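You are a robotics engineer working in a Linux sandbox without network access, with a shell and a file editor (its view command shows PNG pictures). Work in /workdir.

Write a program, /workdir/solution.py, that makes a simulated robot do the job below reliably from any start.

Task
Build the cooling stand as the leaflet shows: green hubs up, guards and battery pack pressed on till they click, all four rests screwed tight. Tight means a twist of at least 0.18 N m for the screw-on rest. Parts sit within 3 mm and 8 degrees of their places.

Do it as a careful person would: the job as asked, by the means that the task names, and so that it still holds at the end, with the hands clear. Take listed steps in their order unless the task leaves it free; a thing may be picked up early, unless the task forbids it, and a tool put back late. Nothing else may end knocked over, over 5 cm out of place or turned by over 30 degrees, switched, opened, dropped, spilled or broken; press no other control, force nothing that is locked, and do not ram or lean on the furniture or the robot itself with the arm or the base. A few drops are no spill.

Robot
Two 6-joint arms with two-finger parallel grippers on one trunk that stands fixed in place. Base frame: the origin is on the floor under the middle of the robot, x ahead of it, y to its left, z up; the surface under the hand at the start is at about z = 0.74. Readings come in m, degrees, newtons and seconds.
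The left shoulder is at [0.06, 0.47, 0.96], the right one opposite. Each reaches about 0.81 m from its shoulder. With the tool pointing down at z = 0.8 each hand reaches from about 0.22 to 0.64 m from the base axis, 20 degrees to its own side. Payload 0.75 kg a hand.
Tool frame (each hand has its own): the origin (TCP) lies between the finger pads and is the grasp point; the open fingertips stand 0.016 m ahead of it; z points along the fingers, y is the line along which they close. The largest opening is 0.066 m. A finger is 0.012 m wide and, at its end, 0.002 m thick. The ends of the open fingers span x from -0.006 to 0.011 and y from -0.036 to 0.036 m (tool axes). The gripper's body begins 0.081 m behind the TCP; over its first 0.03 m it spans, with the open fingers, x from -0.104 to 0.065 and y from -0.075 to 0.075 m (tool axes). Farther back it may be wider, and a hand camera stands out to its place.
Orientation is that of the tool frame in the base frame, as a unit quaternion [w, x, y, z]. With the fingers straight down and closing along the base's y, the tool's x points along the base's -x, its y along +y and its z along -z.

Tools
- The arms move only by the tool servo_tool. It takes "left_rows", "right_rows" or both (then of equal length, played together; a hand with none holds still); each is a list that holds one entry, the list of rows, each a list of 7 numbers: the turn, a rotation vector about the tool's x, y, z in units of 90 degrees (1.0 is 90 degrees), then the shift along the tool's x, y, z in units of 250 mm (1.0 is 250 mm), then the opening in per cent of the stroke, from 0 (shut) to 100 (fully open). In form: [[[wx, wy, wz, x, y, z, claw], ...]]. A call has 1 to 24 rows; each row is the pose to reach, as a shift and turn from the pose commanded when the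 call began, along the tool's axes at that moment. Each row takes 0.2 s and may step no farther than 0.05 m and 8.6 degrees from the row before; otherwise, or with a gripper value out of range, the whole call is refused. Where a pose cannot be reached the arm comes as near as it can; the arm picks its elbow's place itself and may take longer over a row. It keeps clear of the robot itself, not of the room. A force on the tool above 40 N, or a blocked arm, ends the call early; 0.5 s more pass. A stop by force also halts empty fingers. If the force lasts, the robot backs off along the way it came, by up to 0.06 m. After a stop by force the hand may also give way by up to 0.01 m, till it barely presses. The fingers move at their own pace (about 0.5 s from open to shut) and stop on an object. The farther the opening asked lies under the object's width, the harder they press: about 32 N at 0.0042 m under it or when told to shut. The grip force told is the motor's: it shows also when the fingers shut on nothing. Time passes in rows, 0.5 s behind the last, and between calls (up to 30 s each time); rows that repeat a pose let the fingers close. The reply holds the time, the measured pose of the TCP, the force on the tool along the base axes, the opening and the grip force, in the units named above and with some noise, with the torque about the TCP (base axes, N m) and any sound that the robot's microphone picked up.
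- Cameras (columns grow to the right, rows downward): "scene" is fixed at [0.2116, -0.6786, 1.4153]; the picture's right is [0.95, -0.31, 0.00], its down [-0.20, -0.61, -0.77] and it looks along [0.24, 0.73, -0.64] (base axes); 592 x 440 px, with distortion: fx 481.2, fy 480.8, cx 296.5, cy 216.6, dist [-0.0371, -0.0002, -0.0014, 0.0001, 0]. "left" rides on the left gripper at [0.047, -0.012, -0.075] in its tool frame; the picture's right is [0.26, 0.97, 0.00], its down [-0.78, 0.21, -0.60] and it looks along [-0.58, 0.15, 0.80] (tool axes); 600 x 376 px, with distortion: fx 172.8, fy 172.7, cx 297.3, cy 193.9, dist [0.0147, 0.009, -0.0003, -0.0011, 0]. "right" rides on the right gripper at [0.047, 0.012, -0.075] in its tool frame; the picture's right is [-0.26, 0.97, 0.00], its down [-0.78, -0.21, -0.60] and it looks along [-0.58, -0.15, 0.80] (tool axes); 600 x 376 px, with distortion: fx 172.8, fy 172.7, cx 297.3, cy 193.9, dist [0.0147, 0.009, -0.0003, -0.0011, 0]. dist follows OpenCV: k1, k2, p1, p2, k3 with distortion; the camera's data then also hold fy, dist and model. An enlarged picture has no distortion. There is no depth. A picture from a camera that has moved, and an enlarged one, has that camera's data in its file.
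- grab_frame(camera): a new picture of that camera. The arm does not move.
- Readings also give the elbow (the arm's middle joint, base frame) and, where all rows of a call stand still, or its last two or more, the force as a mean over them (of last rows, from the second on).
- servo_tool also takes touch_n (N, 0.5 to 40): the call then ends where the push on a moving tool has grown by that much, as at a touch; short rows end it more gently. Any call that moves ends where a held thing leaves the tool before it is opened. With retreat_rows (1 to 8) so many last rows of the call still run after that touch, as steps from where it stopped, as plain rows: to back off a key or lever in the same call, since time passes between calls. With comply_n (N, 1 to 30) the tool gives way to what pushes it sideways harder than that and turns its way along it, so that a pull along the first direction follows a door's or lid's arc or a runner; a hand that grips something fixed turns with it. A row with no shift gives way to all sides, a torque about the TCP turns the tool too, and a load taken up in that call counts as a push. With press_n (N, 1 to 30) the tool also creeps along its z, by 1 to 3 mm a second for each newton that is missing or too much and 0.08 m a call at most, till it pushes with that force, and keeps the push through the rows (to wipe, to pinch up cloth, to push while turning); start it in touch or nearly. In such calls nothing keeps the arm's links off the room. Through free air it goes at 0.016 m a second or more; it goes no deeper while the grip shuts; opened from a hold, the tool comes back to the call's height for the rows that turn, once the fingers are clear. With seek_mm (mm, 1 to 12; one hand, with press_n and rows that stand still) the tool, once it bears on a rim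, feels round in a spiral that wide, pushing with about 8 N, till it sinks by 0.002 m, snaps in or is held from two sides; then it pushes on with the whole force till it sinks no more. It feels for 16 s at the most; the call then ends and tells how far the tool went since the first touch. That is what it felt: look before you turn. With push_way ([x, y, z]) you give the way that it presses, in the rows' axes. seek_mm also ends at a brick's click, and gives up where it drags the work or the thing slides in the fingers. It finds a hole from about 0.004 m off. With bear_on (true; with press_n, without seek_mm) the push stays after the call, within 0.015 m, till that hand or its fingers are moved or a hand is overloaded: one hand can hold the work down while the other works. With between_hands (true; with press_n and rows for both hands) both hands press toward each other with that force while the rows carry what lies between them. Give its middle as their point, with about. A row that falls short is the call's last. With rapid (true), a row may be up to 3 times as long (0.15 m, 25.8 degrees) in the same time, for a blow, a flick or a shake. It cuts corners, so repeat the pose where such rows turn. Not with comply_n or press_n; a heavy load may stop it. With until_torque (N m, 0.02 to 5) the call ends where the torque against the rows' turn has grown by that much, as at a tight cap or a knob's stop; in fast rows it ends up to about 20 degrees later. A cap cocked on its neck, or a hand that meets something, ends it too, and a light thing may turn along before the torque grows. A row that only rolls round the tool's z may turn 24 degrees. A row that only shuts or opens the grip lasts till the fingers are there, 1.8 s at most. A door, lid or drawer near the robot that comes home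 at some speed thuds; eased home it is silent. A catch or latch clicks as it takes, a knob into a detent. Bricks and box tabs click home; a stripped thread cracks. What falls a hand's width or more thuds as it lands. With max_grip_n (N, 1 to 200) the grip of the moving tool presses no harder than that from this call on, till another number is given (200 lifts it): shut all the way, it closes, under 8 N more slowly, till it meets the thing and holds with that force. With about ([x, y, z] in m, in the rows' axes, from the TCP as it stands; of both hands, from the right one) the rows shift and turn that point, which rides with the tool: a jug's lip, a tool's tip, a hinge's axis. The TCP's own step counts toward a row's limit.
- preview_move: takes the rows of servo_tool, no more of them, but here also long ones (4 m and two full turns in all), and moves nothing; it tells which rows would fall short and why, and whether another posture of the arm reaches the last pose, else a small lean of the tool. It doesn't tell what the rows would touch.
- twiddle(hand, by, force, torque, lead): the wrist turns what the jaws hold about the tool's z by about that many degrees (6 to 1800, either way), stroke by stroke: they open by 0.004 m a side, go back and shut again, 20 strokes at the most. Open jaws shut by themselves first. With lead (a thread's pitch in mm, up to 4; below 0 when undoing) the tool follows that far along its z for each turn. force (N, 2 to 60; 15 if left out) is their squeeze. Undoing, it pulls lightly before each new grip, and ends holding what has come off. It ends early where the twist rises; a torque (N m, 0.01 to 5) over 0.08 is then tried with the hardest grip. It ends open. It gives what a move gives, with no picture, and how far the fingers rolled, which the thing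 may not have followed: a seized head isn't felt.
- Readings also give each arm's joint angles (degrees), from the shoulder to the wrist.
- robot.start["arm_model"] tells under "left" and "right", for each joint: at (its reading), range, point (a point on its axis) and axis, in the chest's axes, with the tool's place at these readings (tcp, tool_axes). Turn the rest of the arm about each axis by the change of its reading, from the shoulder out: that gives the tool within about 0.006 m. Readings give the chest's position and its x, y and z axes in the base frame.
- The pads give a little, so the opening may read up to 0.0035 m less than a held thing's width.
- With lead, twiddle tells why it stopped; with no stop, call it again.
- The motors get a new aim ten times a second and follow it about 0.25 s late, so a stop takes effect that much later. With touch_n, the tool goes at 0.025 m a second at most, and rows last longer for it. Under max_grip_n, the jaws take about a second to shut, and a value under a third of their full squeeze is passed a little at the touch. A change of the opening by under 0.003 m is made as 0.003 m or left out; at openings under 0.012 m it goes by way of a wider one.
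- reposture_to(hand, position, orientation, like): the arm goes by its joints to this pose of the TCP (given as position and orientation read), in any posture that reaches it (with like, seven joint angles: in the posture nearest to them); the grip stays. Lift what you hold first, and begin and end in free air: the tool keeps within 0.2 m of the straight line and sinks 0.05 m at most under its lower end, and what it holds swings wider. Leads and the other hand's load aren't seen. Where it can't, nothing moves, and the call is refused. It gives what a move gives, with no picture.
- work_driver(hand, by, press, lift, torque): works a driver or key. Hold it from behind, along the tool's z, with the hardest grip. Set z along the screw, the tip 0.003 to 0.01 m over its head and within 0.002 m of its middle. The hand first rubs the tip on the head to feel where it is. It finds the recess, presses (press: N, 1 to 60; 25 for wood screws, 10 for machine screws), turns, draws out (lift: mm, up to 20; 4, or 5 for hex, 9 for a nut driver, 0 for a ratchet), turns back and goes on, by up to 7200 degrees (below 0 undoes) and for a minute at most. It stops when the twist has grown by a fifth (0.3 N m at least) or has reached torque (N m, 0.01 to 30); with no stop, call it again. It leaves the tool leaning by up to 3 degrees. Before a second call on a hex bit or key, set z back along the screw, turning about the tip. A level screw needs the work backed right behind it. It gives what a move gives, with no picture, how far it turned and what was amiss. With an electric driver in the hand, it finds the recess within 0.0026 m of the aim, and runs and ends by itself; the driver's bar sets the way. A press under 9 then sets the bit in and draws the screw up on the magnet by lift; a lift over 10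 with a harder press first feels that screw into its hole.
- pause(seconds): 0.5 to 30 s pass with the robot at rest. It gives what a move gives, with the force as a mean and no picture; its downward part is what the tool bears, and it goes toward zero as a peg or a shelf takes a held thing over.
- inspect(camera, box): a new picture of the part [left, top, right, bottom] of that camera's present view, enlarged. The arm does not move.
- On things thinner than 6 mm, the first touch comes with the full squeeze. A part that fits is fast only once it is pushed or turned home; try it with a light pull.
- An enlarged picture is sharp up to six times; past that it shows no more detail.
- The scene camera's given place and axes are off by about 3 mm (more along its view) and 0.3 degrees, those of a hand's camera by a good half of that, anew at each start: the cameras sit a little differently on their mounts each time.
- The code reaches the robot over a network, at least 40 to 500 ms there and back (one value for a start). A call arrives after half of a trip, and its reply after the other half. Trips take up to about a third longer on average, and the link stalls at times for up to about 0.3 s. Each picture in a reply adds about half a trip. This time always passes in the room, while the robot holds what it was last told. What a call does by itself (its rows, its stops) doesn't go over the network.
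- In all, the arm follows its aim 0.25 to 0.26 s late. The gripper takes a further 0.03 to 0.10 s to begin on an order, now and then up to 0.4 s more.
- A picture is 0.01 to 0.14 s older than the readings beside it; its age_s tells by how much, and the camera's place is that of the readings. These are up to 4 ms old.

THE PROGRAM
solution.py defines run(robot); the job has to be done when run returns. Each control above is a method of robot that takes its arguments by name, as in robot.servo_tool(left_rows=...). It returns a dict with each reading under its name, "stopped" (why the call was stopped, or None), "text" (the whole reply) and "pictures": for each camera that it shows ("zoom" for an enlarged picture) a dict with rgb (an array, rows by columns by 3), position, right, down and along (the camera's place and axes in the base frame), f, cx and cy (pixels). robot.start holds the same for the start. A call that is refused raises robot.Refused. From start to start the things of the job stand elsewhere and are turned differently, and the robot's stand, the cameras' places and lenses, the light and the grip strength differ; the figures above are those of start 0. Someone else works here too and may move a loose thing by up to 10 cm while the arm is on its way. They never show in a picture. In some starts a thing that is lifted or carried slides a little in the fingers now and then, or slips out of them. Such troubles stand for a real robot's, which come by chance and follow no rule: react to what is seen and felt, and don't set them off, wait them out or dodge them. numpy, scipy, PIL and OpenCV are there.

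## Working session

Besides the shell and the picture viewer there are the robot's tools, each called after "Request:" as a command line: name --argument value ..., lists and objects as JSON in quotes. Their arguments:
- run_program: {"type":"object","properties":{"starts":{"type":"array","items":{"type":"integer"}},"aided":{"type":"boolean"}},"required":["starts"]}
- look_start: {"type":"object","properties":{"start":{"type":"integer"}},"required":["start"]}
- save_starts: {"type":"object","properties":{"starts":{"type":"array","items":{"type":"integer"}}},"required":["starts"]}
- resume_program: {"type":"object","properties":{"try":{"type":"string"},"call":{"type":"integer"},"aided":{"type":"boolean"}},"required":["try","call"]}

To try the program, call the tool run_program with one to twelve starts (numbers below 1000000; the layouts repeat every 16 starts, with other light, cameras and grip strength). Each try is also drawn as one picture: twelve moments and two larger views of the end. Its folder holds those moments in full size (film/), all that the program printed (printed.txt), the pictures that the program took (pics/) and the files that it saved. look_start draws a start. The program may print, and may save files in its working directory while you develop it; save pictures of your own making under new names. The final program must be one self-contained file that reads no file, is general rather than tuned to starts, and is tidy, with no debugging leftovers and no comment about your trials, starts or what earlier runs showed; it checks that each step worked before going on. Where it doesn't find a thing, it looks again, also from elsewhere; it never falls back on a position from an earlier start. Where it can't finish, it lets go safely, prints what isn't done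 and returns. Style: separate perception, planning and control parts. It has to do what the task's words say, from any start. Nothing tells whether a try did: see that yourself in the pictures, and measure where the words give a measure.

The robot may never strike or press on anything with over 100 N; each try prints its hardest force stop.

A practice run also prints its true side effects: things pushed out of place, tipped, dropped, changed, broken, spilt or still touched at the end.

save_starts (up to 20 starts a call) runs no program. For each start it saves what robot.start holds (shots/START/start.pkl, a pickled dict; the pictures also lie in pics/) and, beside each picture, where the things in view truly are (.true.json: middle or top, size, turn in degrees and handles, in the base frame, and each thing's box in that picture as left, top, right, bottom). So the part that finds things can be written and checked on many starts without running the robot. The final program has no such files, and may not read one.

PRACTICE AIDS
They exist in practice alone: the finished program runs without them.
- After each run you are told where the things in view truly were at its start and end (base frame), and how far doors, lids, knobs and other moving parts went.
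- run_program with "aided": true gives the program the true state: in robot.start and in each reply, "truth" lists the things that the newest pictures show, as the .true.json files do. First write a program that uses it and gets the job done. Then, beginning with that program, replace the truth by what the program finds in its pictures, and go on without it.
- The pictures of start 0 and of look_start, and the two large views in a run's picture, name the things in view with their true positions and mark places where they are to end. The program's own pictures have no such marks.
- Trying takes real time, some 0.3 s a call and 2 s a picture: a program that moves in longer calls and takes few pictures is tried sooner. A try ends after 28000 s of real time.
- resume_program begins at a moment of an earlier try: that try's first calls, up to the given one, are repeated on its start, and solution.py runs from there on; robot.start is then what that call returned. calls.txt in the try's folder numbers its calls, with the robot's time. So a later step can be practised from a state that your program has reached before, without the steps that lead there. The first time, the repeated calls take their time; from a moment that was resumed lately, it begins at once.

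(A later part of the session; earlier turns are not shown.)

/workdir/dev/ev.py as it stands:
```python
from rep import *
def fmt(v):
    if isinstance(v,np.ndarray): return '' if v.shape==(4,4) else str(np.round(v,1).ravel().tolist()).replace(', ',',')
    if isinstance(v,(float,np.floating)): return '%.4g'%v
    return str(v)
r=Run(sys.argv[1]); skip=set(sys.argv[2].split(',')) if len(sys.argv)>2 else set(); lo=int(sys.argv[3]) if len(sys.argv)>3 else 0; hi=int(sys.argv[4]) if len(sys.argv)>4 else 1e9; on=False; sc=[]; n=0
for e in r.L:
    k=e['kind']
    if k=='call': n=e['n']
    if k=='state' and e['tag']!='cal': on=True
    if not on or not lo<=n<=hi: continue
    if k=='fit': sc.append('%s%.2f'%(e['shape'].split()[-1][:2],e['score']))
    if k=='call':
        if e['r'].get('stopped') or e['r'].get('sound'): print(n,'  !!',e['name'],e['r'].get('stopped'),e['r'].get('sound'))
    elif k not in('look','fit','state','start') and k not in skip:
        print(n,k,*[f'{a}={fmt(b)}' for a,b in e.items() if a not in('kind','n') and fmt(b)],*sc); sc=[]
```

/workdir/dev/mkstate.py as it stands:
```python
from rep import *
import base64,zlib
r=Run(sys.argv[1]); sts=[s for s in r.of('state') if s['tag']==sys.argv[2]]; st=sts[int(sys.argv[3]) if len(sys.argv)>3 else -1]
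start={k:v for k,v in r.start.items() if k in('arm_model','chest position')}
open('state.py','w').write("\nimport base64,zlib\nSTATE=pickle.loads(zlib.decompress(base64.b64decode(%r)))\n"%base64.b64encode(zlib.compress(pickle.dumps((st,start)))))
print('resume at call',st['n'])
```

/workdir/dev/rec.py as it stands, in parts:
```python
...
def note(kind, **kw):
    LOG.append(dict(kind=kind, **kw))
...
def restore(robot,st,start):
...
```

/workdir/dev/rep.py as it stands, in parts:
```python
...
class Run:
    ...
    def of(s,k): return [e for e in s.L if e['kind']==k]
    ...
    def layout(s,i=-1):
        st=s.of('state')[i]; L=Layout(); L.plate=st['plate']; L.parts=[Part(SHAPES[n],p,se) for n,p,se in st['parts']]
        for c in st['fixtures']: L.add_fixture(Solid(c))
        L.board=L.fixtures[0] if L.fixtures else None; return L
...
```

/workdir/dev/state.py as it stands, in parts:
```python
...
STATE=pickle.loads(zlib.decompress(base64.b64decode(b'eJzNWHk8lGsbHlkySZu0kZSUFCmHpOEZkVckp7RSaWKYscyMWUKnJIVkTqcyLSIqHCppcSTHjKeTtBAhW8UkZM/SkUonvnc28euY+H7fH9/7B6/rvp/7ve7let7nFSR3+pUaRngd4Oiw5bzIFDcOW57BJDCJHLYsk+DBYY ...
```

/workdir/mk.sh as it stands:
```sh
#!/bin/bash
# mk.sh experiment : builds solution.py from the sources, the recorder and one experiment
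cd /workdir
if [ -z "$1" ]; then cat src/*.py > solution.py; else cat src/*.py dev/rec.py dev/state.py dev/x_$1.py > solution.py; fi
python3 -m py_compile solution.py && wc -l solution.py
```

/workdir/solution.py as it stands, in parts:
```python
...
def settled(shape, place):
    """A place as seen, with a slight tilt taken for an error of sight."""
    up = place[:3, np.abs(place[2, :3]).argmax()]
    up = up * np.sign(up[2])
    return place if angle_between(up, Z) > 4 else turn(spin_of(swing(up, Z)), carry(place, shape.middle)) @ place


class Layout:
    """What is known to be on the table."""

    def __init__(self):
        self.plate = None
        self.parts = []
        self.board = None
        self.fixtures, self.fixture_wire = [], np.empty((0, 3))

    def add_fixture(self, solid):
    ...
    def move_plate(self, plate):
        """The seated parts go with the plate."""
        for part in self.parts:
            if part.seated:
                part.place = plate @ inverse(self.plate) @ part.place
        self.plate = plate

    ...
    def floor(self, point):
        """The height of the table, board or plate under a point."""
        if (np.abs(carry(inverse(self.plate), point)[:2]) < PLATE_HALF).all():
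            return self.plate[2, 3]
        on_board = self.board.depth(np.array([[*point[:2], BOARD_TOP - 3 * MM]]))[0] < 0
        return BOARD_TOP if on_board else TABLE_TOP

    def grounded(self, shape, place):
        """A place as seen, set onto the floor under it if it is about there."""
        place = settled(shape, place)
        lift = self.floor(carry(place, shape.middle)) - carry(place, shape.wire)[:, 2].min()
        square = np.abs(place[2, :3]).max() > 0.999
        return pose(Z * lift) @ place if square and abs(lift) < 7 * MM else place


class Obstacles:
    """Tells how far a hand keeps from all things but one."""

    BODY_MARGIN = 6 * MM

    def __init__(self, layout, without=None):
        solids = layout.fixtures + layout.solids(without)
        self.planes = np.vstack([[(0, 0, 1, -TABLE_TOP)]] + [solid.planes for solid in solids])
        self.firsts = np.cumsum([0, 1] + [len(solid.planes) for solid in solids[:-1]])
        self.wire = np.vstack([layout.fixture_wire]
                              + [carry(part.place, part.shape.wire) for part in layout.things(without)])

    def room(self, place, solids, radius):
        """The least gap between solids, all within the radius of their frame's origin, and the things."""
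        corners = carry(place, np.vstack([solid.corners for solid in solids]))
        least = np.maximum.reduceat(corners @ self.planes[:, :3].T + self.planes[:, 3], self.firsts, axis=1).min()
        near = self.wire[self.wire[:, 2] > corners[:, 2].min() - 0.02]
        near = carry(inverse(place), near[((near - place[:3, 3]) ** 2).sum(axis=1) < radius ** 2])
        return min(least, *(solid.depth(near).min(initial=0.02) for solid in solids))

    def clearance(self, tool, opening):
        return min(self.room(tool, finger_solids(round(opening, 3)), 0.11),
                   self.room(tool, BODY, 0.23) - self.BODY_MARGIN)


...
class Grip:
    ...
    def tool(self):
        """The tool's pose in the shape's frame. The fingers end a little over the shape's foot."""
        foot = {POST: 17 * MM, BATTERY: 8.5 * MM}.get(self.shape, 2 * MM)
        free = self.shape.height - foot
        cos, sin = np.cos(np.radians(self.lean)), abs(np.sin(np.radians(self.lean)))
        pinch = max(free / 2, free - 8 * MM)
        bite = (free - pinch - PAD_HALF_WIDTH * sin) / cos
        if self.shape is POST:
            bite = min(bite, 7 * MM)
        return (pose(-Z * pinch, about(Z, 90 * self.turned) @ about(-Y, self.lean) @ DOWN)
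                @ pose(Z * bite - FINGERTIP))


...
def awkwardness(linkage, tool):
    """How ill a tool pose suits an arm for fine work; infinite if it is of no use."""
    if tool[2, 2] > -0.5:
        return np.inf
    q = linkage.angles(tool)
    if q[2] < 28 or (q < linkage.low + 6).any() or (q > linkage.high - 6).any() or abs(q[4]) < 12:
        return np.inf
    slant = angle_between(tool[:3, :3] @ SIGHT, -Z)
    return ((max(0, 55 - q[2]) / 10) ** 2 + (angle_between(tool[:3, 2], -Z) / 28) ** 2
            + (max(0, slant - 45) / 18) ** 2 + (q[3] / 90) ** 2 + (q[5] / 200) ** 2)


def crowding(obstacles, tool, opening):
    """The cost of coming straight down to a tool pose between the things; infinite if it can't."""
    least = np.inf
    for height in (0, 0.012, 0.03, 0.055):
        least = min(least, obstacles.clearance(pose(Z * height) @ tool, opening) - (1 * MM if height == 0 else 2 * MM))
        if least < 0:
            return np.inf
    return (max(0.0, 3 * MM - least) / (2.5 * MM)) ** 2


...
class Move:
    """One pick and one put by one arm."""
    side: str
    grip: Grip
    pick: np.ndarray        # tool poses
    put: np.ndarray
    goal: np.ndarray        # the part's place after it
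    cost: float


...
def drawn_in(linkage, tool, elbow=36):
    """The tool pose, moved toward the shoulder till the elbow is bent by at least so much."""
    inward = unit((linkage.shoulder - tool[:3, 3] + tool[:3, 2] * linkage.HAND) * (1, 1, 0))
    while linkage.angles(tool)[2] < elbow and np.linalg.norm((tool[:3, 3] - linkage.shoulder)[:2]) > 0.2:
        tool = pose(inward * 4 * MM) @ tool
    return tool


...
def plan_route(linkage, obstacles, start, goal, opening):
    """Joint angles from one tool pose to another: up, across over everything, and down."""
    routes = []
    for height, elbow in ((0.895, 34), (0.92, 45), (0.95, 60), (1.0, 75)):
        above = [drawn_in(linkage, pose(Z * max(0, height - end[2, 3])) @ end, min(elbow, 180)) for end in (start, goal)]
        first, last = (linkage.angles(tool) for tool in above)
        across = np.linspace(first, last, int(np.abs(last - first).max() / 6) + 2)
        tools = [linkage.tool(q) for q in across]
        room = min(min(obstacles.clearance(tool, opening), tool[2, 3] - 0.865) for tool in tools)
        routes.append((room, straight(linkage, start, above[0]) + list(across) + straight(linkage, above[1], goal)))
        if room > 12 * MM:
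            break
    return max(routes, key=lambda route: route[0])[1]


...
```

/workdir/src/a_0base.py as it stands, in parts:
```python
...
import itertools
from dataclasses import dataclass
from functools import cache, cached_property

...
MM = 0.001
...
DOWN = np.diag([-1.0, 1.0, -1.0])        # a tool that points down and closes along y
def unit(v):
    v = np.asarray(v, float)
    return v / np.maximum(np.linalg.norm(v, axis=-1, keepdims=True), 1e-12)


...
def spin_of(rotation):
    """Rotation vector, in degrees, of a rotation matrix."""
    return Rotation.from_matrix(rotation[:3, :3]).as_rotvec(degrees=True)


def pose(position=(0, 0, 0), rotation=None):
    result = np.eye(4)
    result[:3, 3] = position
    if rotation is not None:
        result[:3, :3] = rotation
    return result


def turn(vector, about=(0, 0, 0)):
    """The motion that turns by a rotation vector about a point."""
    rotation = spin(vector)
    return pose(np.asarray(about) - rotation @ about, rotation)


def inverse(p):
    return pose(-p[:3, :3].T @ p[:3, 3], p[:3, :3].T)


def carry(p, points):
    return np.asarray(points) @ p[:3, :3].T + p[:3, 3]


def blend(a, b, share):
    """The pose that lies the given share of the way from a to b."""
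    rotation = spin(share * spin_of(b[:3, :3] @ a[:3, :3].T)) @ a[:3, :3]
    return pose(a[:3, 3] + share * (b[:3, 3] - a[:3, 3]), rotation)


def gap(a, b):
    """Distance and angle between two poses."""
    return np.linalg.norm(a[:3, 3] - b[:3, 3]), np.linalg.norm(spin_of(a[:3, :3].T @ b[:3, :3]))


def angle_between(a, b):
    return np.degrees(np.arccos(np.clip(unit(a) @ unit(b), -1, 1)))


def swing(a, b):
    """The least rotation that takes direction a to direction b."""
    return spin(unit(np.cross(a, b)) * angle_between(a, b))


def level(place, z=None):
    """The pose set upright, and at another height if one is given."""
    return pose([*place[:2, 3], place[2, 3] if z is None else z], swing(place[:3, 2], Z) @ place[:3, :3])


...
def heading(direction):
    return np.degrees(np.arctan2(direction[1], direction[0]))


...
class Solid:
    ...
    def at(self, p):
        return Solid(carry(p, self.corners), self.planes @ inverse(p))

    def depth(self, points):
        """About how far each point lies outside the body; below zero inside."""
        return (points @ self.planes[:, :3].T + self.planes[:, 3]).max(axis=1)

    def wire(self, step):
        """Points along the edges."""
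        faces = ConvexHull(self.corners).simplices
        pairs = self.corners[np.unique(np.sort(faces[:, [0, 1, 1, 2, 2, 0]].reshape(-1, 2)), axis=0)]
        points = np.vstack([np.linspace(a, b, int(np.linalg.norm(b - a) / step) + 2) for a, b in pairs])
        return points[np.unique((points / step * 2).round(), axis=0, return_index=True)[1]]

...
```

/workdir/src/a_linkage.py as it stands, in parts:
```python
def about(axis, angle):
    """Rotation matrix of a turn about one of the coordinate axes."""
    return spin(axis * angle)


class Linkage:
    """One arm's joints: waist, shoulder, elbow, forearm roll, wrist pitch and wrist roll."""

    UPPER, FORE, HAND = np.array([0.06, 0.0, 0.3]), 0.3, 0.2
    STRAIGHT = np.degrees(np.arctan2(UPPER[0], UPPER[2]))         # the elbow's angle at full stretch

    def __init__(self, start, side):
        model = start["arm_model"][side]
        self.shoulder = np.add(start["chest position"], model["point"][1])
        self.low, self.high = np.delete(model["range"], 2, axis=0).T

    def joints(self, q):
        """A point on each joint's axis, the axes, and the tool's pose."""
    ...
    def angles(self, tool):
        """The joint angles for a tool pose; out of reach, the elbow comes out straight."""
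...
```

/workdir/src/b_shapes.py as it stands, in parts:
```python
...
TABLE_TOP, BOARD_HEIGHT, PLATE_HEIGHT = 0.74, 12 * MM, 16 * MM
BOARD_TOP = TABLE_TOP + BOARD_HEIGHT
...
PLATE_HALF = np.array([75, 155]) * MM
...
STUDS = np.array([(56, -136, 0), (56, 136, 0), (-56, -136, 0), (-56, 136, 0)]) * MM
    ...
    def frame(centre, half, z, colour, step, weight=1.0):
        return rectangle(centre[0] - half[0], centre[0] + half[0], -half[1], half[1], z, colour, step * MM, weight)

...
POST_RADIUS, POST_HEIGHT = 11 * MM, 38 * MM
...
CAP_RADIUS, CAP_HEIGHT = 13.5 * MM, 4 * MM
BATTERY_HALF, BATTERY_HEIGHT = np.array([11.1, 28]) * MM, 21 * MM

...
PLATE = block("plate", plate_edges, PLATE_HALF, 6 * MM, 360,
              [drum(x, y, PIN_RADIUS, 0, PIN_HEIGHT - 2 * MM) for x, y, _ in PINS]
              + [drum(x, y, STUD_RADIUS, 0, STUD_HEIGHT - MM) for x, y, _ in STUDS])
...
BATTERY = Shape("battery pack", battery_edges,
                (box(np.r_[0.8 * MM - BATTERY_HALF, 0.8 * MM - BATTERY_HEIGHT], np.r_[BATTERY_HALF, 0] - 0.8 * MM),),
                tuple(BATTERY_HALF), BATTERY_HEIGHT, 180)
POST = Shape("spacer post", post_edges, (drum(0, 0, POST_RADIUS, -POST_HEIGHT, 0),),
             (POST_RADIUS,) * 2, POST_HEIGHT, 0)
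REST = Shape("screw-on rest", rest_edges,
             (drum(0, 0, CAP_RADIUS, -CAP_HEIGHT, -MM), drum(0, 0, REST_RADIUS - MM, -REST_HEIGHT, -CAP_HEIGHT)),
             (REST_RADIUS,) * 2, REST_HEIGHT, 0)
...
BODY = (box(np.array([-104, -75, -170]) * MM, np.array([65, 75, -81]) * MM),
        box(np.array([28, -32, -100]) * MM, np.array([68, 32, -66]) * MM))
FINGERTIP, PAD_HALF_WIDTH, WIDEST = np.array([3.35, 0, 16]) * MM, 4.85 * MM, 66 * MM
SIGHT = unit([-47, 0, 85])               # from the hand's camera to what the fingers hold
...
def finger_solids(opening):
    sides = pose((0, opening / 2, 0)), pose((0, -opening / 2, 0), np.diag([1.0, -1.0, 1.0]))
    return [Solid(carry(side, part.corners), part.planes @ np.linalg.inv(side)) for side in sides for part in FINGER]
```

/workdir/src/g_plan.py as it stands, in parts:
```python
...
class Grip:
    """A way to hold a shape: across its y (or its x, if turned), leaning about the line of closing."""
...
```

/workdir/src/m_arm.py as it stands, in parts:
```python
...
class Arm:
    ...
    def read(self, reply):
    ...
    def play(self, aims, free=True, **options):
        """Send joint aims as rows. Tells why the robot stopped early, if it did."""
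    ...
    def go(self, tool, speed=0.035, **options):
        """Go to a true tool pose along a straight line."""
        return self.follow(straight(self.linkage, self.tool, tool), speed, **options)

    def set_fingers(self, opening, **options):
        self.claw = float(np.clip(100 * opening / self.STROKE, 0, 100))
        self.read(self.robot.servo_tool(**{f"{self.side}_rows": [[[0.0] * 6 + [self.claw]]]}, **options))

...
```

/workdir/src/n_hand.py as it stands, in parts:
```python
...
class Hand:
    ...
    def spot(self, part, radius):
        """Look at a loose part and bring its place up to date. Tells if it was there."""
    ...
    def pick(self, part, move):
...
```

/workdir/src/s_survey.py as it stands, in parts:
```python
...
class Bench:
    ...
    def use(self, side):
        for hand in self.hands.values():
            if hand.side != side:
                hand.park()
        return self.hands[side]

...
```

```bash
cd /workdir/dev && python3 ev.py 023_start2 | cut -c1-200
```

```text
2 turn total=77.54 tz=-0.01 strain=-0.0157 lag=0.168 f=[9.4,8.7,-0.5] off=[1.1,0.3,4.0] op=0.029 grip=11.6 said={}
3 turn total=155.1 tz=-0.01 strain=-0.007131 lag=-0.1252 f=[4.6,4.9,-2.9] off=[0.8,0.6,1.7] op=0.0294 grip=11.7 said={}
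8 rest rel=[-56.2,-135.8,60.2] off=[-0.0,1.5,1.0] re0.82 pl0.89
12 turn total=285.1 tz=0.03 strain=0.02513 lag=0.205 f=[14.8,13.0,-0.4] off=[-0.1,0.3,0.1] op=0.029 grip=8.8 said={}
14 turn total=415.1 tz=0.03 strain=0.03237 lag=0.4498 f=[9.6,8.6,-1.5] off=[-0.3,0.3,-0.3] op=0.029 grip=8.7 said={}
19 rest rel=[-56.2,-135.6,59.5] off=[0.5,0.6,3.3] re0.83 pl0.90
23 turn total=545.1 tz=0.05 strain=0.04644 lag=0.2853 f=[11.1,11.1,-2.2] off=[-0.4,1.0,1.7] op=0.029 grip=9.1 said={}
25 turn total=675.1 tz=0.01 strain=0.01595 lag=0.03237 f=[-1.6,-0.1,-7.6] off=[-2.3,1.5,1.5] op=0.0287 grip=9 said={}
30 rest rel=[-56.1,-135.7,59.0] off=[1.3,-1.3,-0.4] re0.77 pl0.90
34 turn total=805.1 tz=0.09 strain=0.0854 lag=0.26 f=[11.7,12.4,-0.1] off=[-1.4,1.4,0.9] op=0.0294 grip=8.7 said={}
36 turn total=935.1 tz=0.04 strain=0.03386 lag=0.4614 f=[7.6,6.2,0.0] off=[-3.1,2.3,0.6] op=0.0294 grip=8.9 said={}
41 rest rel=[-56.1,-135.6,58.3] off=[3.7,-0.9,2.7] re0.77 pl0.91
45 turn total=1065 tz=0.03 strain=0.03888 lag=0.3506 f=[-6.5,-4.2,-0.9] off=[-1.5,1.1,2.5] op=0.0287 grip=8.8 said={}
47 turn total=1195 tz=0.03 strain=0.02792 lag=0.1716 f=[8.6,8.3,-0.2] off=[-1.6,1.6,1.5] op=0.0287 grip=8.9 said={}
52 rest rel=[-56.2,-135.7,57.5] off=[1.4,-0.4,4.3] re0.79 pl0.90
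56 turn total=1325 tz=0.06 strain=0.06283 lag=0.4176 f=[2.1,3.4,-6.0] off=[-2.5,1.9,0.2] op=0.0294 grip=9.1 said={}
58 turn total=1455 tz=0.07 strain=0.07589 lag=0.3975 f=[1.4,1.3,-5.5] off=[-2.6,0.4,-0.2] op=0.0294 grip=9.2 said={}
63 rest rel=[-56.3,-135.8,56.9] off=[1.5,0.5,-0.1] re0.76 pl0.88
67 turn total=1585 tz=-0.04 strain=-0.03177 lag=-0.2455 f=[-3.5,-1.5,-2.5] off=[-1.9,1.0,-0.4] op=0.029 grip=8.8 said={}
69 turn total=1715 tz=0.01 strain=0.01286 lag=0.2596 f=[-3.3,-4.9,-3.9] off=[-2.7,-1.8,-1.0] op=0.0283 grip=9.6 said={}
74 rest rel=[-56.1,-135.7,56.1] off=[2.5,0.8,1.6] re0.80 pl0.89
78 turn total=1845 tz=0.04 strain=0.04655 lag=0.2044 f=[0.1,2.0,-2.2] off=[-0.5,1.1,0.5] op=0.0294 grip=8.2 said={}
80 turn total=1975 tz=0.03 strain=0.02894 lag=0.3566 f=[8.7,8.6,0.2] off=[-2.5,2.2,0.4] op=0.0294 grip=8.3 said={}
85 rest rel=[-56.1,-135.8,55.6] off=[1.4,0.8,3.7] re0.81 pl0.85
89 turn total=2105 tz=0 strain=-0.005047 lag=0.1827 f=[13.1,13.3,-5.3] off=[-0.3,1.0,-0.5] op=0.029 grip=9 said={}
91 turn total=2235 tz=0.04 strain=0.03056 lag=0.2344 f=[11.2,11.0,-3.6] off=[-2.4,1.3,-0.8] op=0.029 grip=9 said={}
96 rest rel=[-56.1,-135.8,54.9] off=[0.4,0.0,0.3] re0.81 pl0.82
100 turn total=2365 tz=0.12 strain=0.1138 lag=0.8381 f=[12.2,12.7,-0.3] off=[-1.6,0.5,-1.7] op=0.0294 grip=10.3 said={}
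102 turn total=2495 tz=0.22 strain=0.2132 lag=1.447 f=[7.1,5.2,-0.7] off=[-1.7,-3.9,-1.2] op=0.0283 grip=9.5 said={}
107 rest rel=[-56.2,-135.7,54.3] off=[-0.1,-1.5,3.1] re0.82 pl0.81
```

```bash
cd /workdir/dev && python3 mkstate.py 023_start2 st && tail -1 ../runs/023_start2/calls.txt && cat > x_e5.py <<'E'
def said(arm):
    r=arm.reply; return {k:v for k,v in r.items() if not any(k.startswith(p) for p in('left','right','chest','text','truth','pictures','clock')) and v}
def experiment(robot):
    b=restore(robot,*STATE); L=b.layout; h=b.hands['right']; arm=h.arm
    g=Grip(REST,0)
    def tool(psi,z=0): return pose(carry(L.plate,STUDS[2])+Z*(55*MM+z),about(Z,psi))@pose(X*-3*MM)@g.tool
    print(g.tool[:3,3],(pose(X*-3*MM)@g.tool)[:3,3])
    for _ in range(2): arm.go(tool(150),.004)
    arm.set_fingers(0,max_grip_n=200); q0=arm.q[5]; a0=arm.aim.copy()
    for d in (0,1,2,3,4,6,8,10,13,16,20,25,30,40,50,60,80,100,130,160):
        a=a0.copy(); a[5]+=d
        arm.play(list(np.linspace(arm.aim,a,max(2,int(abs(a[5]-arm.aim[5])/5)+1))[1:]),free=None)
        note('turn',d=d,q=arm.q[5]-q0,tz=arm.torque[2],lag=arm.aim[5]-arm.q[5],f=arm.force,op=arm.opening,grip=arm.reply['right_grip_force'],said=said(arm))
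    arm.set_fingers(.045)
    p=min([p for p in L.parts if p.shape is REST],key=lambda p:np.linalg.norm(p.middle-tool(0)[:3,3]))
    h.spot(p,.005); note('rest',rel=(inverse(L.plate)@p.place)[:3,3]/MM)
E
cd .. && ./mk.sh e5
```

```text
resume at call 107
246 503.1 s inspect
1470 solution.py
```

Request:
resume_program --try "023_start2" --call 246 --aided true

```text
start 2: the program ran to its end; ended at 532 s after 25 calls; force stops 1, the hardest at 40 N; side effects: cooler rest3 is still touched; picture: runs/024_start2/film.png
truly, at the start (base frame, m): stand plate middle [0.525, 0.05, 0.784], turned -90.0 degrees; dust filter middle [0.374, 0.181, 0.756], turned 84.0 degrees; quiet case fan middle [0.409, 0.329, 0.759], turned 172.0 degrees; dust filter middle [0.364, 0.073, 0.756], turned -170.0 degrees; quiet case fan middle [0.528, 0.473, 0.754], turned 81.0 degrees; dust filter middle [0.403, -0.012, 0.756], turned 108.0 degrees; quiet case fan middle [0.605, 0.281, 0.759], turned 120.0 degrees; spacer post middle [0.467, -0.317, 0.771], turned -63.0 degrees; spacer post middle [0.542, -0.285, 0.771], turned 78.0 degrees; spacer post middle [0.431, -0.14, 0.771], turned -53.0 degrees; spacer post middle [0.65, -0.277, 0.759], turned 174.0 degrees; finger guard middle [0.368, 0.448, 0.756], turned 110.0 degrees; finger guard middle [0.419, 0.257, 0.756], turned 168.0 degrees; finger guard middle [0.718, 0.386, 0.744], turned 4.0 degrees; screw-on rest middle [0.6, -0.273, 0.76], turned 96.0 degrees; screw-on rest middle [0.573, -0.347, 0.76], turned -98.0 degrees
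truly, at the end (base frame, m): stand plate middle [0.538, 0.083, 0.784], turned -93.0 degrees; dust filter middle [0.374, 0.181, 0.756], turned 84.0 degrees; quiet case fan middle [0.409, 0.329, 0.759], turned 172.0 degrees; dust filter middle [0.364, 0.073, 0.756], turned -170.0 degrees; quiet case fan middle [0.528, 0.473, 0.754], turned 82.0 degrees; dust filter middle [0.403, -0.012, 0.756], turned 108.0 degrees; quiet case fan middle [0.605, 0.281, 0.759], turned 120.0 degrees; spacer post middle [0.467, -0.317, 0.771], turned -63.0 degrees; spacer post middle [0.542, -0.285, 0.771], turned 78.0 degrees; spacer post middle [0.476, -0.049, 0.787], turned -56.0 degrees; spacer post middle [0.587, -0.056, 0.787], turned -175.0 degrees; finger guard middle [0.368, 0.448, 0.756], turned 110.0 degrees; finger guard middle [0.419, 0.257, 0.756], turned 168.0 degrees; finger guard middle [0.718, 0.386, 0.744], turned 4.0 degrees; screw-on rest middle [0.6, -0.273, 0.76], turned 96.0 degrees; screw-on rest middle [0.573, -0.347, 0.76], turned -98.0 degrees
[0. 0. 0.] [0. 0. 0.]
```

```bash
cd /workdir/dev && python3 ev.py 024_start2 | cut -c1-200; python3 - <<'E'
from rep import *
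r=Run('023_start2')
for s in r.of('state'): print(s['n'],(carry(s['plate'],STUDS[2])/MM).round(1),round(heading(s['plate'][:3,0]),2))
E
```

```text
4 turn d=0 q=0.0001158 tz=0.01 lag=0.1333 f=[-9.5,-9.8,0.9] op=0.028 grip=32.7 said={}
5 turn d=1 q=0.1839 tz=0.12 lag=0.9495 f=[-10.1,-10.3,1.0] op=0.028 grip=32.7 said={}
6 turn d=2 q=0.3428 tz=0.32 lag=1.791 f=[-9.5,-10.9,0.8] op=0.028 grip=33.5 said={}
7 turn d=3 q=1.425 tz=0.27 lag=1.708 f=[-9.3,-10.6,1.9] op=0.028 grip=33.4 said={}
8 turn d=4 q=2.076 tz=0.32 lag=2.057 f=[-9.6,-11.6,1.2] op=0.028 grip=32.6 said={}
9 turn d=6 q=3.86 tz=0.38 lag=2.273 f=[3.0,2.6,7.0] op=0.028 grip=33.1 said={}
10 turn d=8 q=5.69 tz=0.34 lag=2.443 f=[-10.1,-11.2,1.8] op=0.028 grip=32.7 said={}
11 turn d=10 q=7.488 tz=0.4 lag=2.645 f=[4.2,1.6,6.3] op=0.028 grip=33.3 said={}
12 turn d=13 q=10.29 tz=0.41 lag=2.845 f=[-3.4,-4.3,2.7] op=0.028 grip=33.3 said={}
13 turn d=16 q=13.05 tz=0.51 lag=3.08 f=[7.8,5.5,6.8] op=0.0283 grip=33 said={}
14 turn d=20 q=17.46 tz=0.47 lag=2.676 f=[-5.8,-7.3,1.1] op=0.0283 grip=32.6 said={}
15 turn d=25 q=22.99 tz=0.38 lag=2.143 f=[-8.6,-10.7,-0.5] op=0.0283 grip=32.5 said={}
16 turn d=30 q=28.95 tz=0.21 lag=1.184 f=[-0.4,-2.2,5.9] op=0.028 grip=32.8 said={}
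17 turn d=40 q=37.53 tz=0.45 lag=2.6 f=[-3.6,-5.4,5.7] op=0.0276 grip=32.2 said={}
18 turn d=50 q=48.88 tz=0.12 lag=1.255 f=[-3.6,-6.7,9.0] op=0.0252 grip=33.4 said={}
19 turn d=60 q=56.04 tz=0.61 lag=4.092 f=[-7.7,-11.3,7.0] op=0.0241 grip=33.3 said={}
20 turn d=80 q=77.35 tz=0.41 lag=2.782 f=[-3.8,-6.9,10.2] op=0.0199 grip=33 said={}
21   !! servo_tool stopped in row 3 (right hand): the force on the tool passed its limit at 40 N (the readings are from after the stop); the commanded pose is now the measured one None
21 turn d=100 q=80.39 tz=0 lag=0 f=[2.6,3.4,5.0] op=0 grip=25.8 said={'stopped': 'stopped in row 3 (right hand): the force on the tool passed its limit at 40 N (the readings are from after the stop); 
22 turn d=130 q=129.3 tz=0.02 lag=0.8436 f=[-8.3,-9.8,-1.1] op=0 grip=25.3 said={'stops so far': '1, the hardest at 40 N'}
23 turn d=160 q=160 tz=0.02 lag=0.145 f=[-6.9,-6.4,2.1] op=0 grip=25.5 said={'stops so far': '1, the hardest at 40 N'}
25 rest rel=[-56.2,-135.7,54.3] re0.04
0 [466.7 -90.5 767.1] -0.24
8 [466.8 -91.5 767.3] -0.23
19 [466.4 -92.1 767.4] -0.25
30 [463.8 -91.2 767.4] -0.77
41 [460.4 -90.3 767.5] -1.53
52 [458.4 -89.9 767.4] -1.89
63 [456.  -89.4 767.4] -2.35
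74 [454.1 -90.  767.6] -2.68
85 [451.4 -88.9 767.4] -3.28
96 [449.3 -88.1 767.5] -3.72
107 [449.7 -86.3 767.3] -3.89
```

```bash
cd /workdir && cp -r src src_old1 && cat > src/g_plan.py <<'E'


# ======================================================================================
# Planning: what lies where, and how much room there is
# ======================================================================================

@dataclass(frozen=True, eq=False)
class Seat:
    """Where a part belongs."""
    shape: Shape
    place: np.ndarray       # in the plate's frame
    entry: float            # so high over its place the part meets the pins, the stud or the holder


@dataclass(eq=False)
class Part:
    shape: Shape
    place: np.ndarray
    seat: Seat = None

    @property
    def middle(self):
        return carry(self.place, self.shape.middle)

    @property
    def solids(self):
        return [solid.at(self.place) for solid in self.shape.solids]


def settled(shape, place):
    """A place as seen, with a slight tilt taken for an error of sight."""
    up = place[:3, np.abs(place[2, :3]).argmax()]
    up = up * np.sign(up[2])
    return place if angle_between(up, Z) > 4 else turn(spin_of(swing(up, Z)), carry(place, shape.middle)) @ place


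class Layout:
    """What is known to be on the table."""

    def __init__(self):
        self.plate = None
        self.parts = []
        self.board = None
        self.fixtures, self.fixture_wire = [], np.empty((0, 3))

    def add_fixture(self, solid):
        self.fixtures.append(solid)
        self.fixture_wire = np.vstack([self.fixture_wire, solid.wire(5 * MM)])

    def move_plate(self, plate):
        """The seated parts go with the plate."""
        for part in self.parts:
            if part.seat:
                part.place = plate @ inverse(self.plate) @ part.place
        self.plate = plate

    def loose(self, shape=None):
        return [part for part in self.parts if not part.seat and shape in (None, part.shape)]

    def things(self, without=None):
        return [Part(PLATE, self.plate)] + [part for part in self.parts if part is not without]

    def solids(self, without=None, near=None, within=0.15):
        return [solid for part in self.things(without) for solid in part.solids
                if near is None or part.shape is PLATE or np.linalg.norm(part.middle - near) < within]

    def over_plate(self, point):
        return (np.abs(carry(inverse(self.plate), point)[:2]) < PLATE_HALF).all()

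    def floor(self, point):
        """The height of the table, board or plate under a point."""
        if self.over_plate(point):
            return self.plate[2, 3]
        on_board = self.board.depth(np.array([[*point[:2], BOARD_TOP - 3 * MM]]))[0] < 0
        return BOARD_TOP if on_board else TABLE_TOP

    def grounded(self, shape, place):
        """A place as seen, set onto the floor under it if it is about there."""
        place = settled(shape, place)
        points = carry(place, shape.wire)
        if np.abs(place[2, :3]).max() > 0.999:
            lift = self.floor(carry(place, shape.middle)) - points[:, 2].min()
        else:
            lift = max(0.0, TABLE_TOP - points[:, 2].min())
        return pose(Z * lift) @ place if abs(lift) < 7 * MM else place

    def free_spots(self, part, near, count):
        """Points on the board with room all round for a part, the nearest to a given point first."""
        radius = np.hypot(*part.shape.half)
        spots = np.array([(x, y, BOARD_TOP) for x in np.arange(0.3, 0.7, 0.01) for y in np.arange(-0.4, 0.6, 0.01)])
        sides = self.board.planes[np.abs(self.board.planes[:, 2]) < 0.5]
        free = (spots @ sides[:, :3].T + sides[:, 3]).max(axis=1) < -radius - 5 * MM
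        for thing in self.things(part):
            outside = np.maximum(np.abs(carry(inverse(level(thing.place)), spots)[:, :2]) - thing.shape.half, 0)
            free &= np.linalg.norm(outside, axis=1) > radius + 15 * MM
        chosen = []
        for spot in sorted(spots[free], key=lambda spot: np.linalg.norm(spot[:2] - near)):
            if len(chosen) < count and all(np.linalg.norm(spot - other) > 0.035 for other in chosen):
                chosen.append(spot)
        return chosen


class Obstacles:
    """Tells how far a hand keeps from all things but one."""

    BODY_MARGIN = 6 * MM

    def __init__(self, layout, without=None):
        solids = layout.fixtures + layout.solids(without)
        self.planes = np.vstack([[(0, 0, 1, -TABLE_TOP)]] + [solid.planes for solid in solids])
        self.firsts = np.cumsum([0, 1] + [len(solid.planes) for solid in solids[:-1]])
        self.wire = np.vstack([layout.fixture_wire]
                              + [carry(part.place, part.shape.wire) for part in layout.things(without)])

    def room(self, place, solids, radius):
        """The least gap between solids, all within the radius of their frame's origin, and the things."""
        corners = carry(place, np.vstack([solid.corners for solid in solids]))
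        least = np.maximum.reduceat(corners @ self.planes[:, :3].T + self.planes[:, 3], self.firsts, axis=1).min()
        near = self.wire[self.wire[:, 2] > corners[:, 2].min() - 0.02]
        near = carry(inverse(place), near[((near - place[:3, 3]) ** 2).sum(axis=1) < radius ** 2])
        return min(least, *(solid.depth(near).min(initial=0.02) for solid in solids))

    def clearance(self, tool, opening, load=()):
        """The same for a hand, with the solids of a load given in the tool's frame."""
        return min(self.room(tool, [*finger_solids(round(opening, 3)), *load], 0.11),
                   self.room(tool, BODY, 0.23) - self.BODY_MARGIN)


# ======================================================================================
# Planning: grips, moves, strokes and routes
# ======================================================================================

PICK_SPARE, PUT_SPARE = 14 * MM, 8 * MM          # by so much the fingers stand wider than the part
LEAST_BEND = 30                                  # of the elbow: a straighter arm is too stiff to feel


@dataclass(frozen=True, eq=False)
class Grip:
    shape: Shape
    tool: np.ndarray        # the tool's pose in the shape's frame
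    width: float
    cost: float = 0.0

    @property
    def load(self):
        return [solid.at(inverse(self.tool)) for solid in self.shape.solids]


def leaning_grip(shape, lean, turned=False):
    """A grip across the shape's y (or its x, if turned) that leans about the line of closing."""
    foot = {POST: 17 * MM, BATTERY: 8.5 * MM}.get(shape, 2 * MM)         # the fingers end so far over it
    free = shape.height - foot
    cos, sin = np.cos(np.radians(lean)), abs(np.sin(np.radians(lean)))
    pinch = max(free / 2, free - 8 * MM)
    bite = min((free - pinch - PAD_HALF_WIDTH * sin) / cos, 7 * MM if shape is POST else np.inf)
    tool = pose(-Z * pinch, about(Z, 90 * turned) @ about(-Y, lean) @ DOWN) @ pose(Z * bite - FINGERTIP)
    return Grip(shape, tool, 2 * shape.half[0 if turned else 1], 3.0 if shape is BATTERY and not turned else 0.0)


@cache
def grips_of(shape):
    most = 55 if shape is POST else 50
    return [leaning_grip(shape, lean, turned) for lean in range(-most, most + 1, 5)
            for turned in ((True, False) if shape is BATTERY else (False,))]


def awkwardness(linkage, tool):
    """How ill a tool pose suits an arm for fine work; infinite if it is of no use."""
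    if tool[2, 2] > -0.5:
        return np.inf
    q = linkage.angles(tool)
    if q[2] < LEAST_BEND or (q < linkage.low + 6).any() or (q > linkage.high - 6).any() or abs(q[4]) < 12:
        return np.inf
    slant = angle_between(tool[:3, :3] @ SIGHT, -Z)
    return ((max(0, 55 - q[2]) / 10) ** 2 + (angle_between(tool[:3, 2], -Z) / 28) ** 2
            + (max(0, slant - 45) / 18) ** 2 + (q[3] / 90) ** 2 + (q[5] / 200) ** 2)


def crowding(obstacles, tool, opening):
    """The cost of coming straight down to a tool pose between the things; infinite if it can't."""
    least = np.inf
    for height in (0, 0.012, 0.03, 0.055):
        least = min(least, obstacles.clearance(pose(Z * height) @ tool, opening) - (1 * MM if height == 0 else 2 * MM))
        if least < -3 * MM:
            return np.inf
    return (max(0.0, 3 * MM - least) / (2.5 * MM)) ** 2 + max(0.0, -least) / (0.1 * MM)


def best_stance(linkage, obstacles, grip, place, spare):
    """The cost and the pose of the best way for the tool to stand, with a grip on a thing at a place."""
    tools = [place @ symmetry @ grip.tool for symmetry in grip.shape.symmetries]
    best = np.inf, None
    for cost, tool in sorted(((awkwardness(linkage, tool), tool) for tool in tools), key=lambda pair: pair[0]):
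        if cost >= best[0]:
            break
        cost += crowding(obstacles, tool, min(grip.width + spare, WIDEST))
        if cost < best[0]:
            best = cost, tool
    return best


def stances(linkages, obstacles, shape, place, spare):
    """The best stance for each arm and grip that can be used at a place."""
    table = {(side, grip): best_stance(linkage, obstacles, grip, place, spare)
             for side, linkage in linkages.items() for grip in grips_of(shape)
             if np.linalg.norm(place[:3, 3] - linkage.shoulder) < linkage.REACH}
    return {key: stance for key, stance in table.items() if stance[1] is not None}


@dataclass
class Move:
    """One pick and one put by one arm."""
    cost: float
    side: str = None
    grip: Grip = None
    pick: np.ndarray = None         # tool poses
    put: np.ndarray = None
    part: Part = None
    final: bool = True              # else the part is set down on the way, to be taken anew


def cheapest(moves):
    return min(moves, key=lambda move: move.cost, default=Move(np.inf))


def join(picks, puts, care=1.0):
    """The best move between two tables of stances; care weighs the put against the pick."""
    return cheapest(Move(cost + care * puts[key][0] + key[1].cost, *key, tool, puts[key][1])
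                    for key, (cost, tool) in picks.items() if key in puts)


def plan_move(linkages, layout, parts, seat):
    """The next move toward getting one of the parts to a seat: straight there, or to a spot between."""
    detour, care = 8.0, 1.5
    best = Move(np.inf)
    for part in parts:
        obstacles = Obstacles(layout, part)
        picks = stances(linkages, obstacles, part.shape, part.place, PICK_SPARE)
        puts = stances(linkages, obstacles, part.shape, layout.plate @ seat.place, PUT_SPARE)
        best = cheapest([best, replace(join(picks, puts, care), part=part)])
    ideal = care * min((cost for cost, _ in puts.values()), default=np.inf)
    for part in parts if best.cost > ideal + detour else ():
        obstacles = Obstacles(layout, part)
        picks = stances(linkages, obstacles, part.shape, part.place, PICK_SPARE)
        spots = layout.free_spots(part, (0.37, 0.0), 3) + layout.free_spots(part, (0.42, part.middle[1]), 2)
        for spot, yaw in itertools.product(spots, (0, 45) if part.shape.period else (0,)):
            between = stances(linkages, obstacles, part.shape,
                              pose(spot + Z * part.shape.height, about(Z, yaw)), PICK_SPARE)
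            first = join(picks, between)
            cost = first.cost + detour + join(between, puts, care).cost
            best = cheapest([best, replace(first, cost=cost, part=part, final=False)])
    return best if best.cost < np.inf else None


@dataclass
class Stroke:
    """How an arm can turn a screw-on rest: clockwise about its stud, from a heading on."""
    side: str
    grip: Grip
    first: float
    length: float

    def tool(self, top, angle=0.0):
        return pose(top, about(Z, self.first - angle)) @ self.grip.tool


def room_to_turn(linkage, obstacles, tool, opening):
    return (awkwardness(linkage, tool) < np.inf and linkage.angles(tool)[2] > LEAST_BEND + 6
            and obstacles.clearance(tool, opening) > 3 * MM)


def plan_stroke(linkages, obstacles, top):
    """The longest stroke about the top of a rest, with no more lean than is worth while; or None."""
    step, options = 5, []
    headings = np.arange(360, 0, -step)
    for (side, linkage), lean in itertools.product(linkages.items(), range(0, 51, 5)):
        grip = leaning_grip(REST, lean)
        free = [room_to_turn(linkage, obstacles, pose(top, about(Z, each)) @ grip.tool, grip.width + PICK_SPARE)
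                for each in headings]
        for is_free, run in itertools.groupby(range(2 * len(free)), key=lambda i: free[i % len(free)]):
            run = list(run)
            if is_free and len(run) > 4:
                length = min(step * (len(run) - 1), 300)
                options.append((length / (1 + lean / 60), Stroke(side, grip, headings[run[0] % len(free)], length)))
    return max(options, key=lambda option: option[0])[1] if options else None


def drawn_in(linkage, tool, elbow):
    """The tool pose, moved toward the shoulder till the elbow is bent by at least so much."""
    inward = unit((linkage.shoulder - tool[:3, 3] + tool[:3, 2] * linkage.HAND) * (1, 1, 0))
    while linkage.angles(tool)[2] < elbow and np.linalg.norm((tool[:3, 3] - linkage.shoulder)[:2]) > 0.2:
        tool = pose(inward * 4 * MM) @ tool
    return tool


def straight(linkage, start, end):
    distance, angle = gap(start, end)
    count = int(max(distance / 0.02, angle / 8)) + 1
    return [linkage.angles(blend(start, end, (i + 1) / count)) for i in range(count)]


def plan_route(linkage, obstacles, start, goal, opening, load=()):
    """Joint angles from one tool pose to another: up, across over everything, and down.

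    It keeps as low as it can, yet over the height of any loose part, known or not.
    """
    tips = np.vstack([solid.corners for solid in [*finger_solids(round(opening, 3)), *load]])
    routes = []
    for height, elbow in ((0.82, 26), (0.84, 26), (0.86, 28), (0.88, 30), (0.90, 34), (0.925, 45), (0.95, 60), (1.0, 75)):
        above = [drawn_in(linkage, pose(Z * max(0, height - end[2, 3])) @ end, elbow) for end in (start, goal)]
        first, last = (linkage.angles(tool) for tool in above)
        across = np.linspace(first, last, int(np.abs(last - first).max() / 2.5) + 2)
        room = min(min(obstacles.clearance(tool, opening, load), carry(tool, tips)[:, 2].min() - BOARD_TOP - POST_HEIGHT)
                   for tool in map(linkage.tool, across))
        routes.append((room, straight(linkage, start, above[0]) + list(across) + straight(linkage, above[1], goal)))
        if room > 13 * MM:
            break
    return max(routes, key=lambda route: route[0])[1]
E
python3 - <<'E'
s=open('/workdir/src/a_0base.py').read()
s=s.replace("from dataclasses import dataclass\n","from dataclasses import dataclass, replace\n")
open('/workdir/src/a_0base.py','w').write(s)
s=open('/workdir/src/a_linkage.py').read()
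s=s.replace("    STRAIGHT =","    REACH = 0.81\n    STRAIGHT =")
open('/workdir/src/a_linkage.py','w').write(s)
s=open('/workdir/src/b_shapes.py').read()
s=s.replace("np.array([11.1, 28]) * MM, 21 * MM","np.array([11.1, 28]) * MM, 22 * MM")
open('/workdir/src/b_shapes.py','w').write(s)
E
cat > src/m_arm.py.new <<'E'
E
rm src/m_arm.py.new; grep -n "left the tool" -r runs/019_start11/printed.txt | head -3; cd dev; python3 - <<'E'
import pickle
L=pickle.load(open('../runs/019_start11/log.pkl','rb'))
for e in L:
    if e['kind']=='call' and e['r'].get('stopped'): print(e['n'],e['r']['stopped'],{k:v for k,v in e['r'].items() if 'opening' in k or k in('heard','clock')},len(list(e['kw'].values())[0][0]))
E
```

```text
93 stopped in row 15 (left hand): the held thing left the tool; the commanded pose is now the measured one {'clock': 141.2, 'left_opening': 0.0, 'right_opening': 0.0154} 20
```

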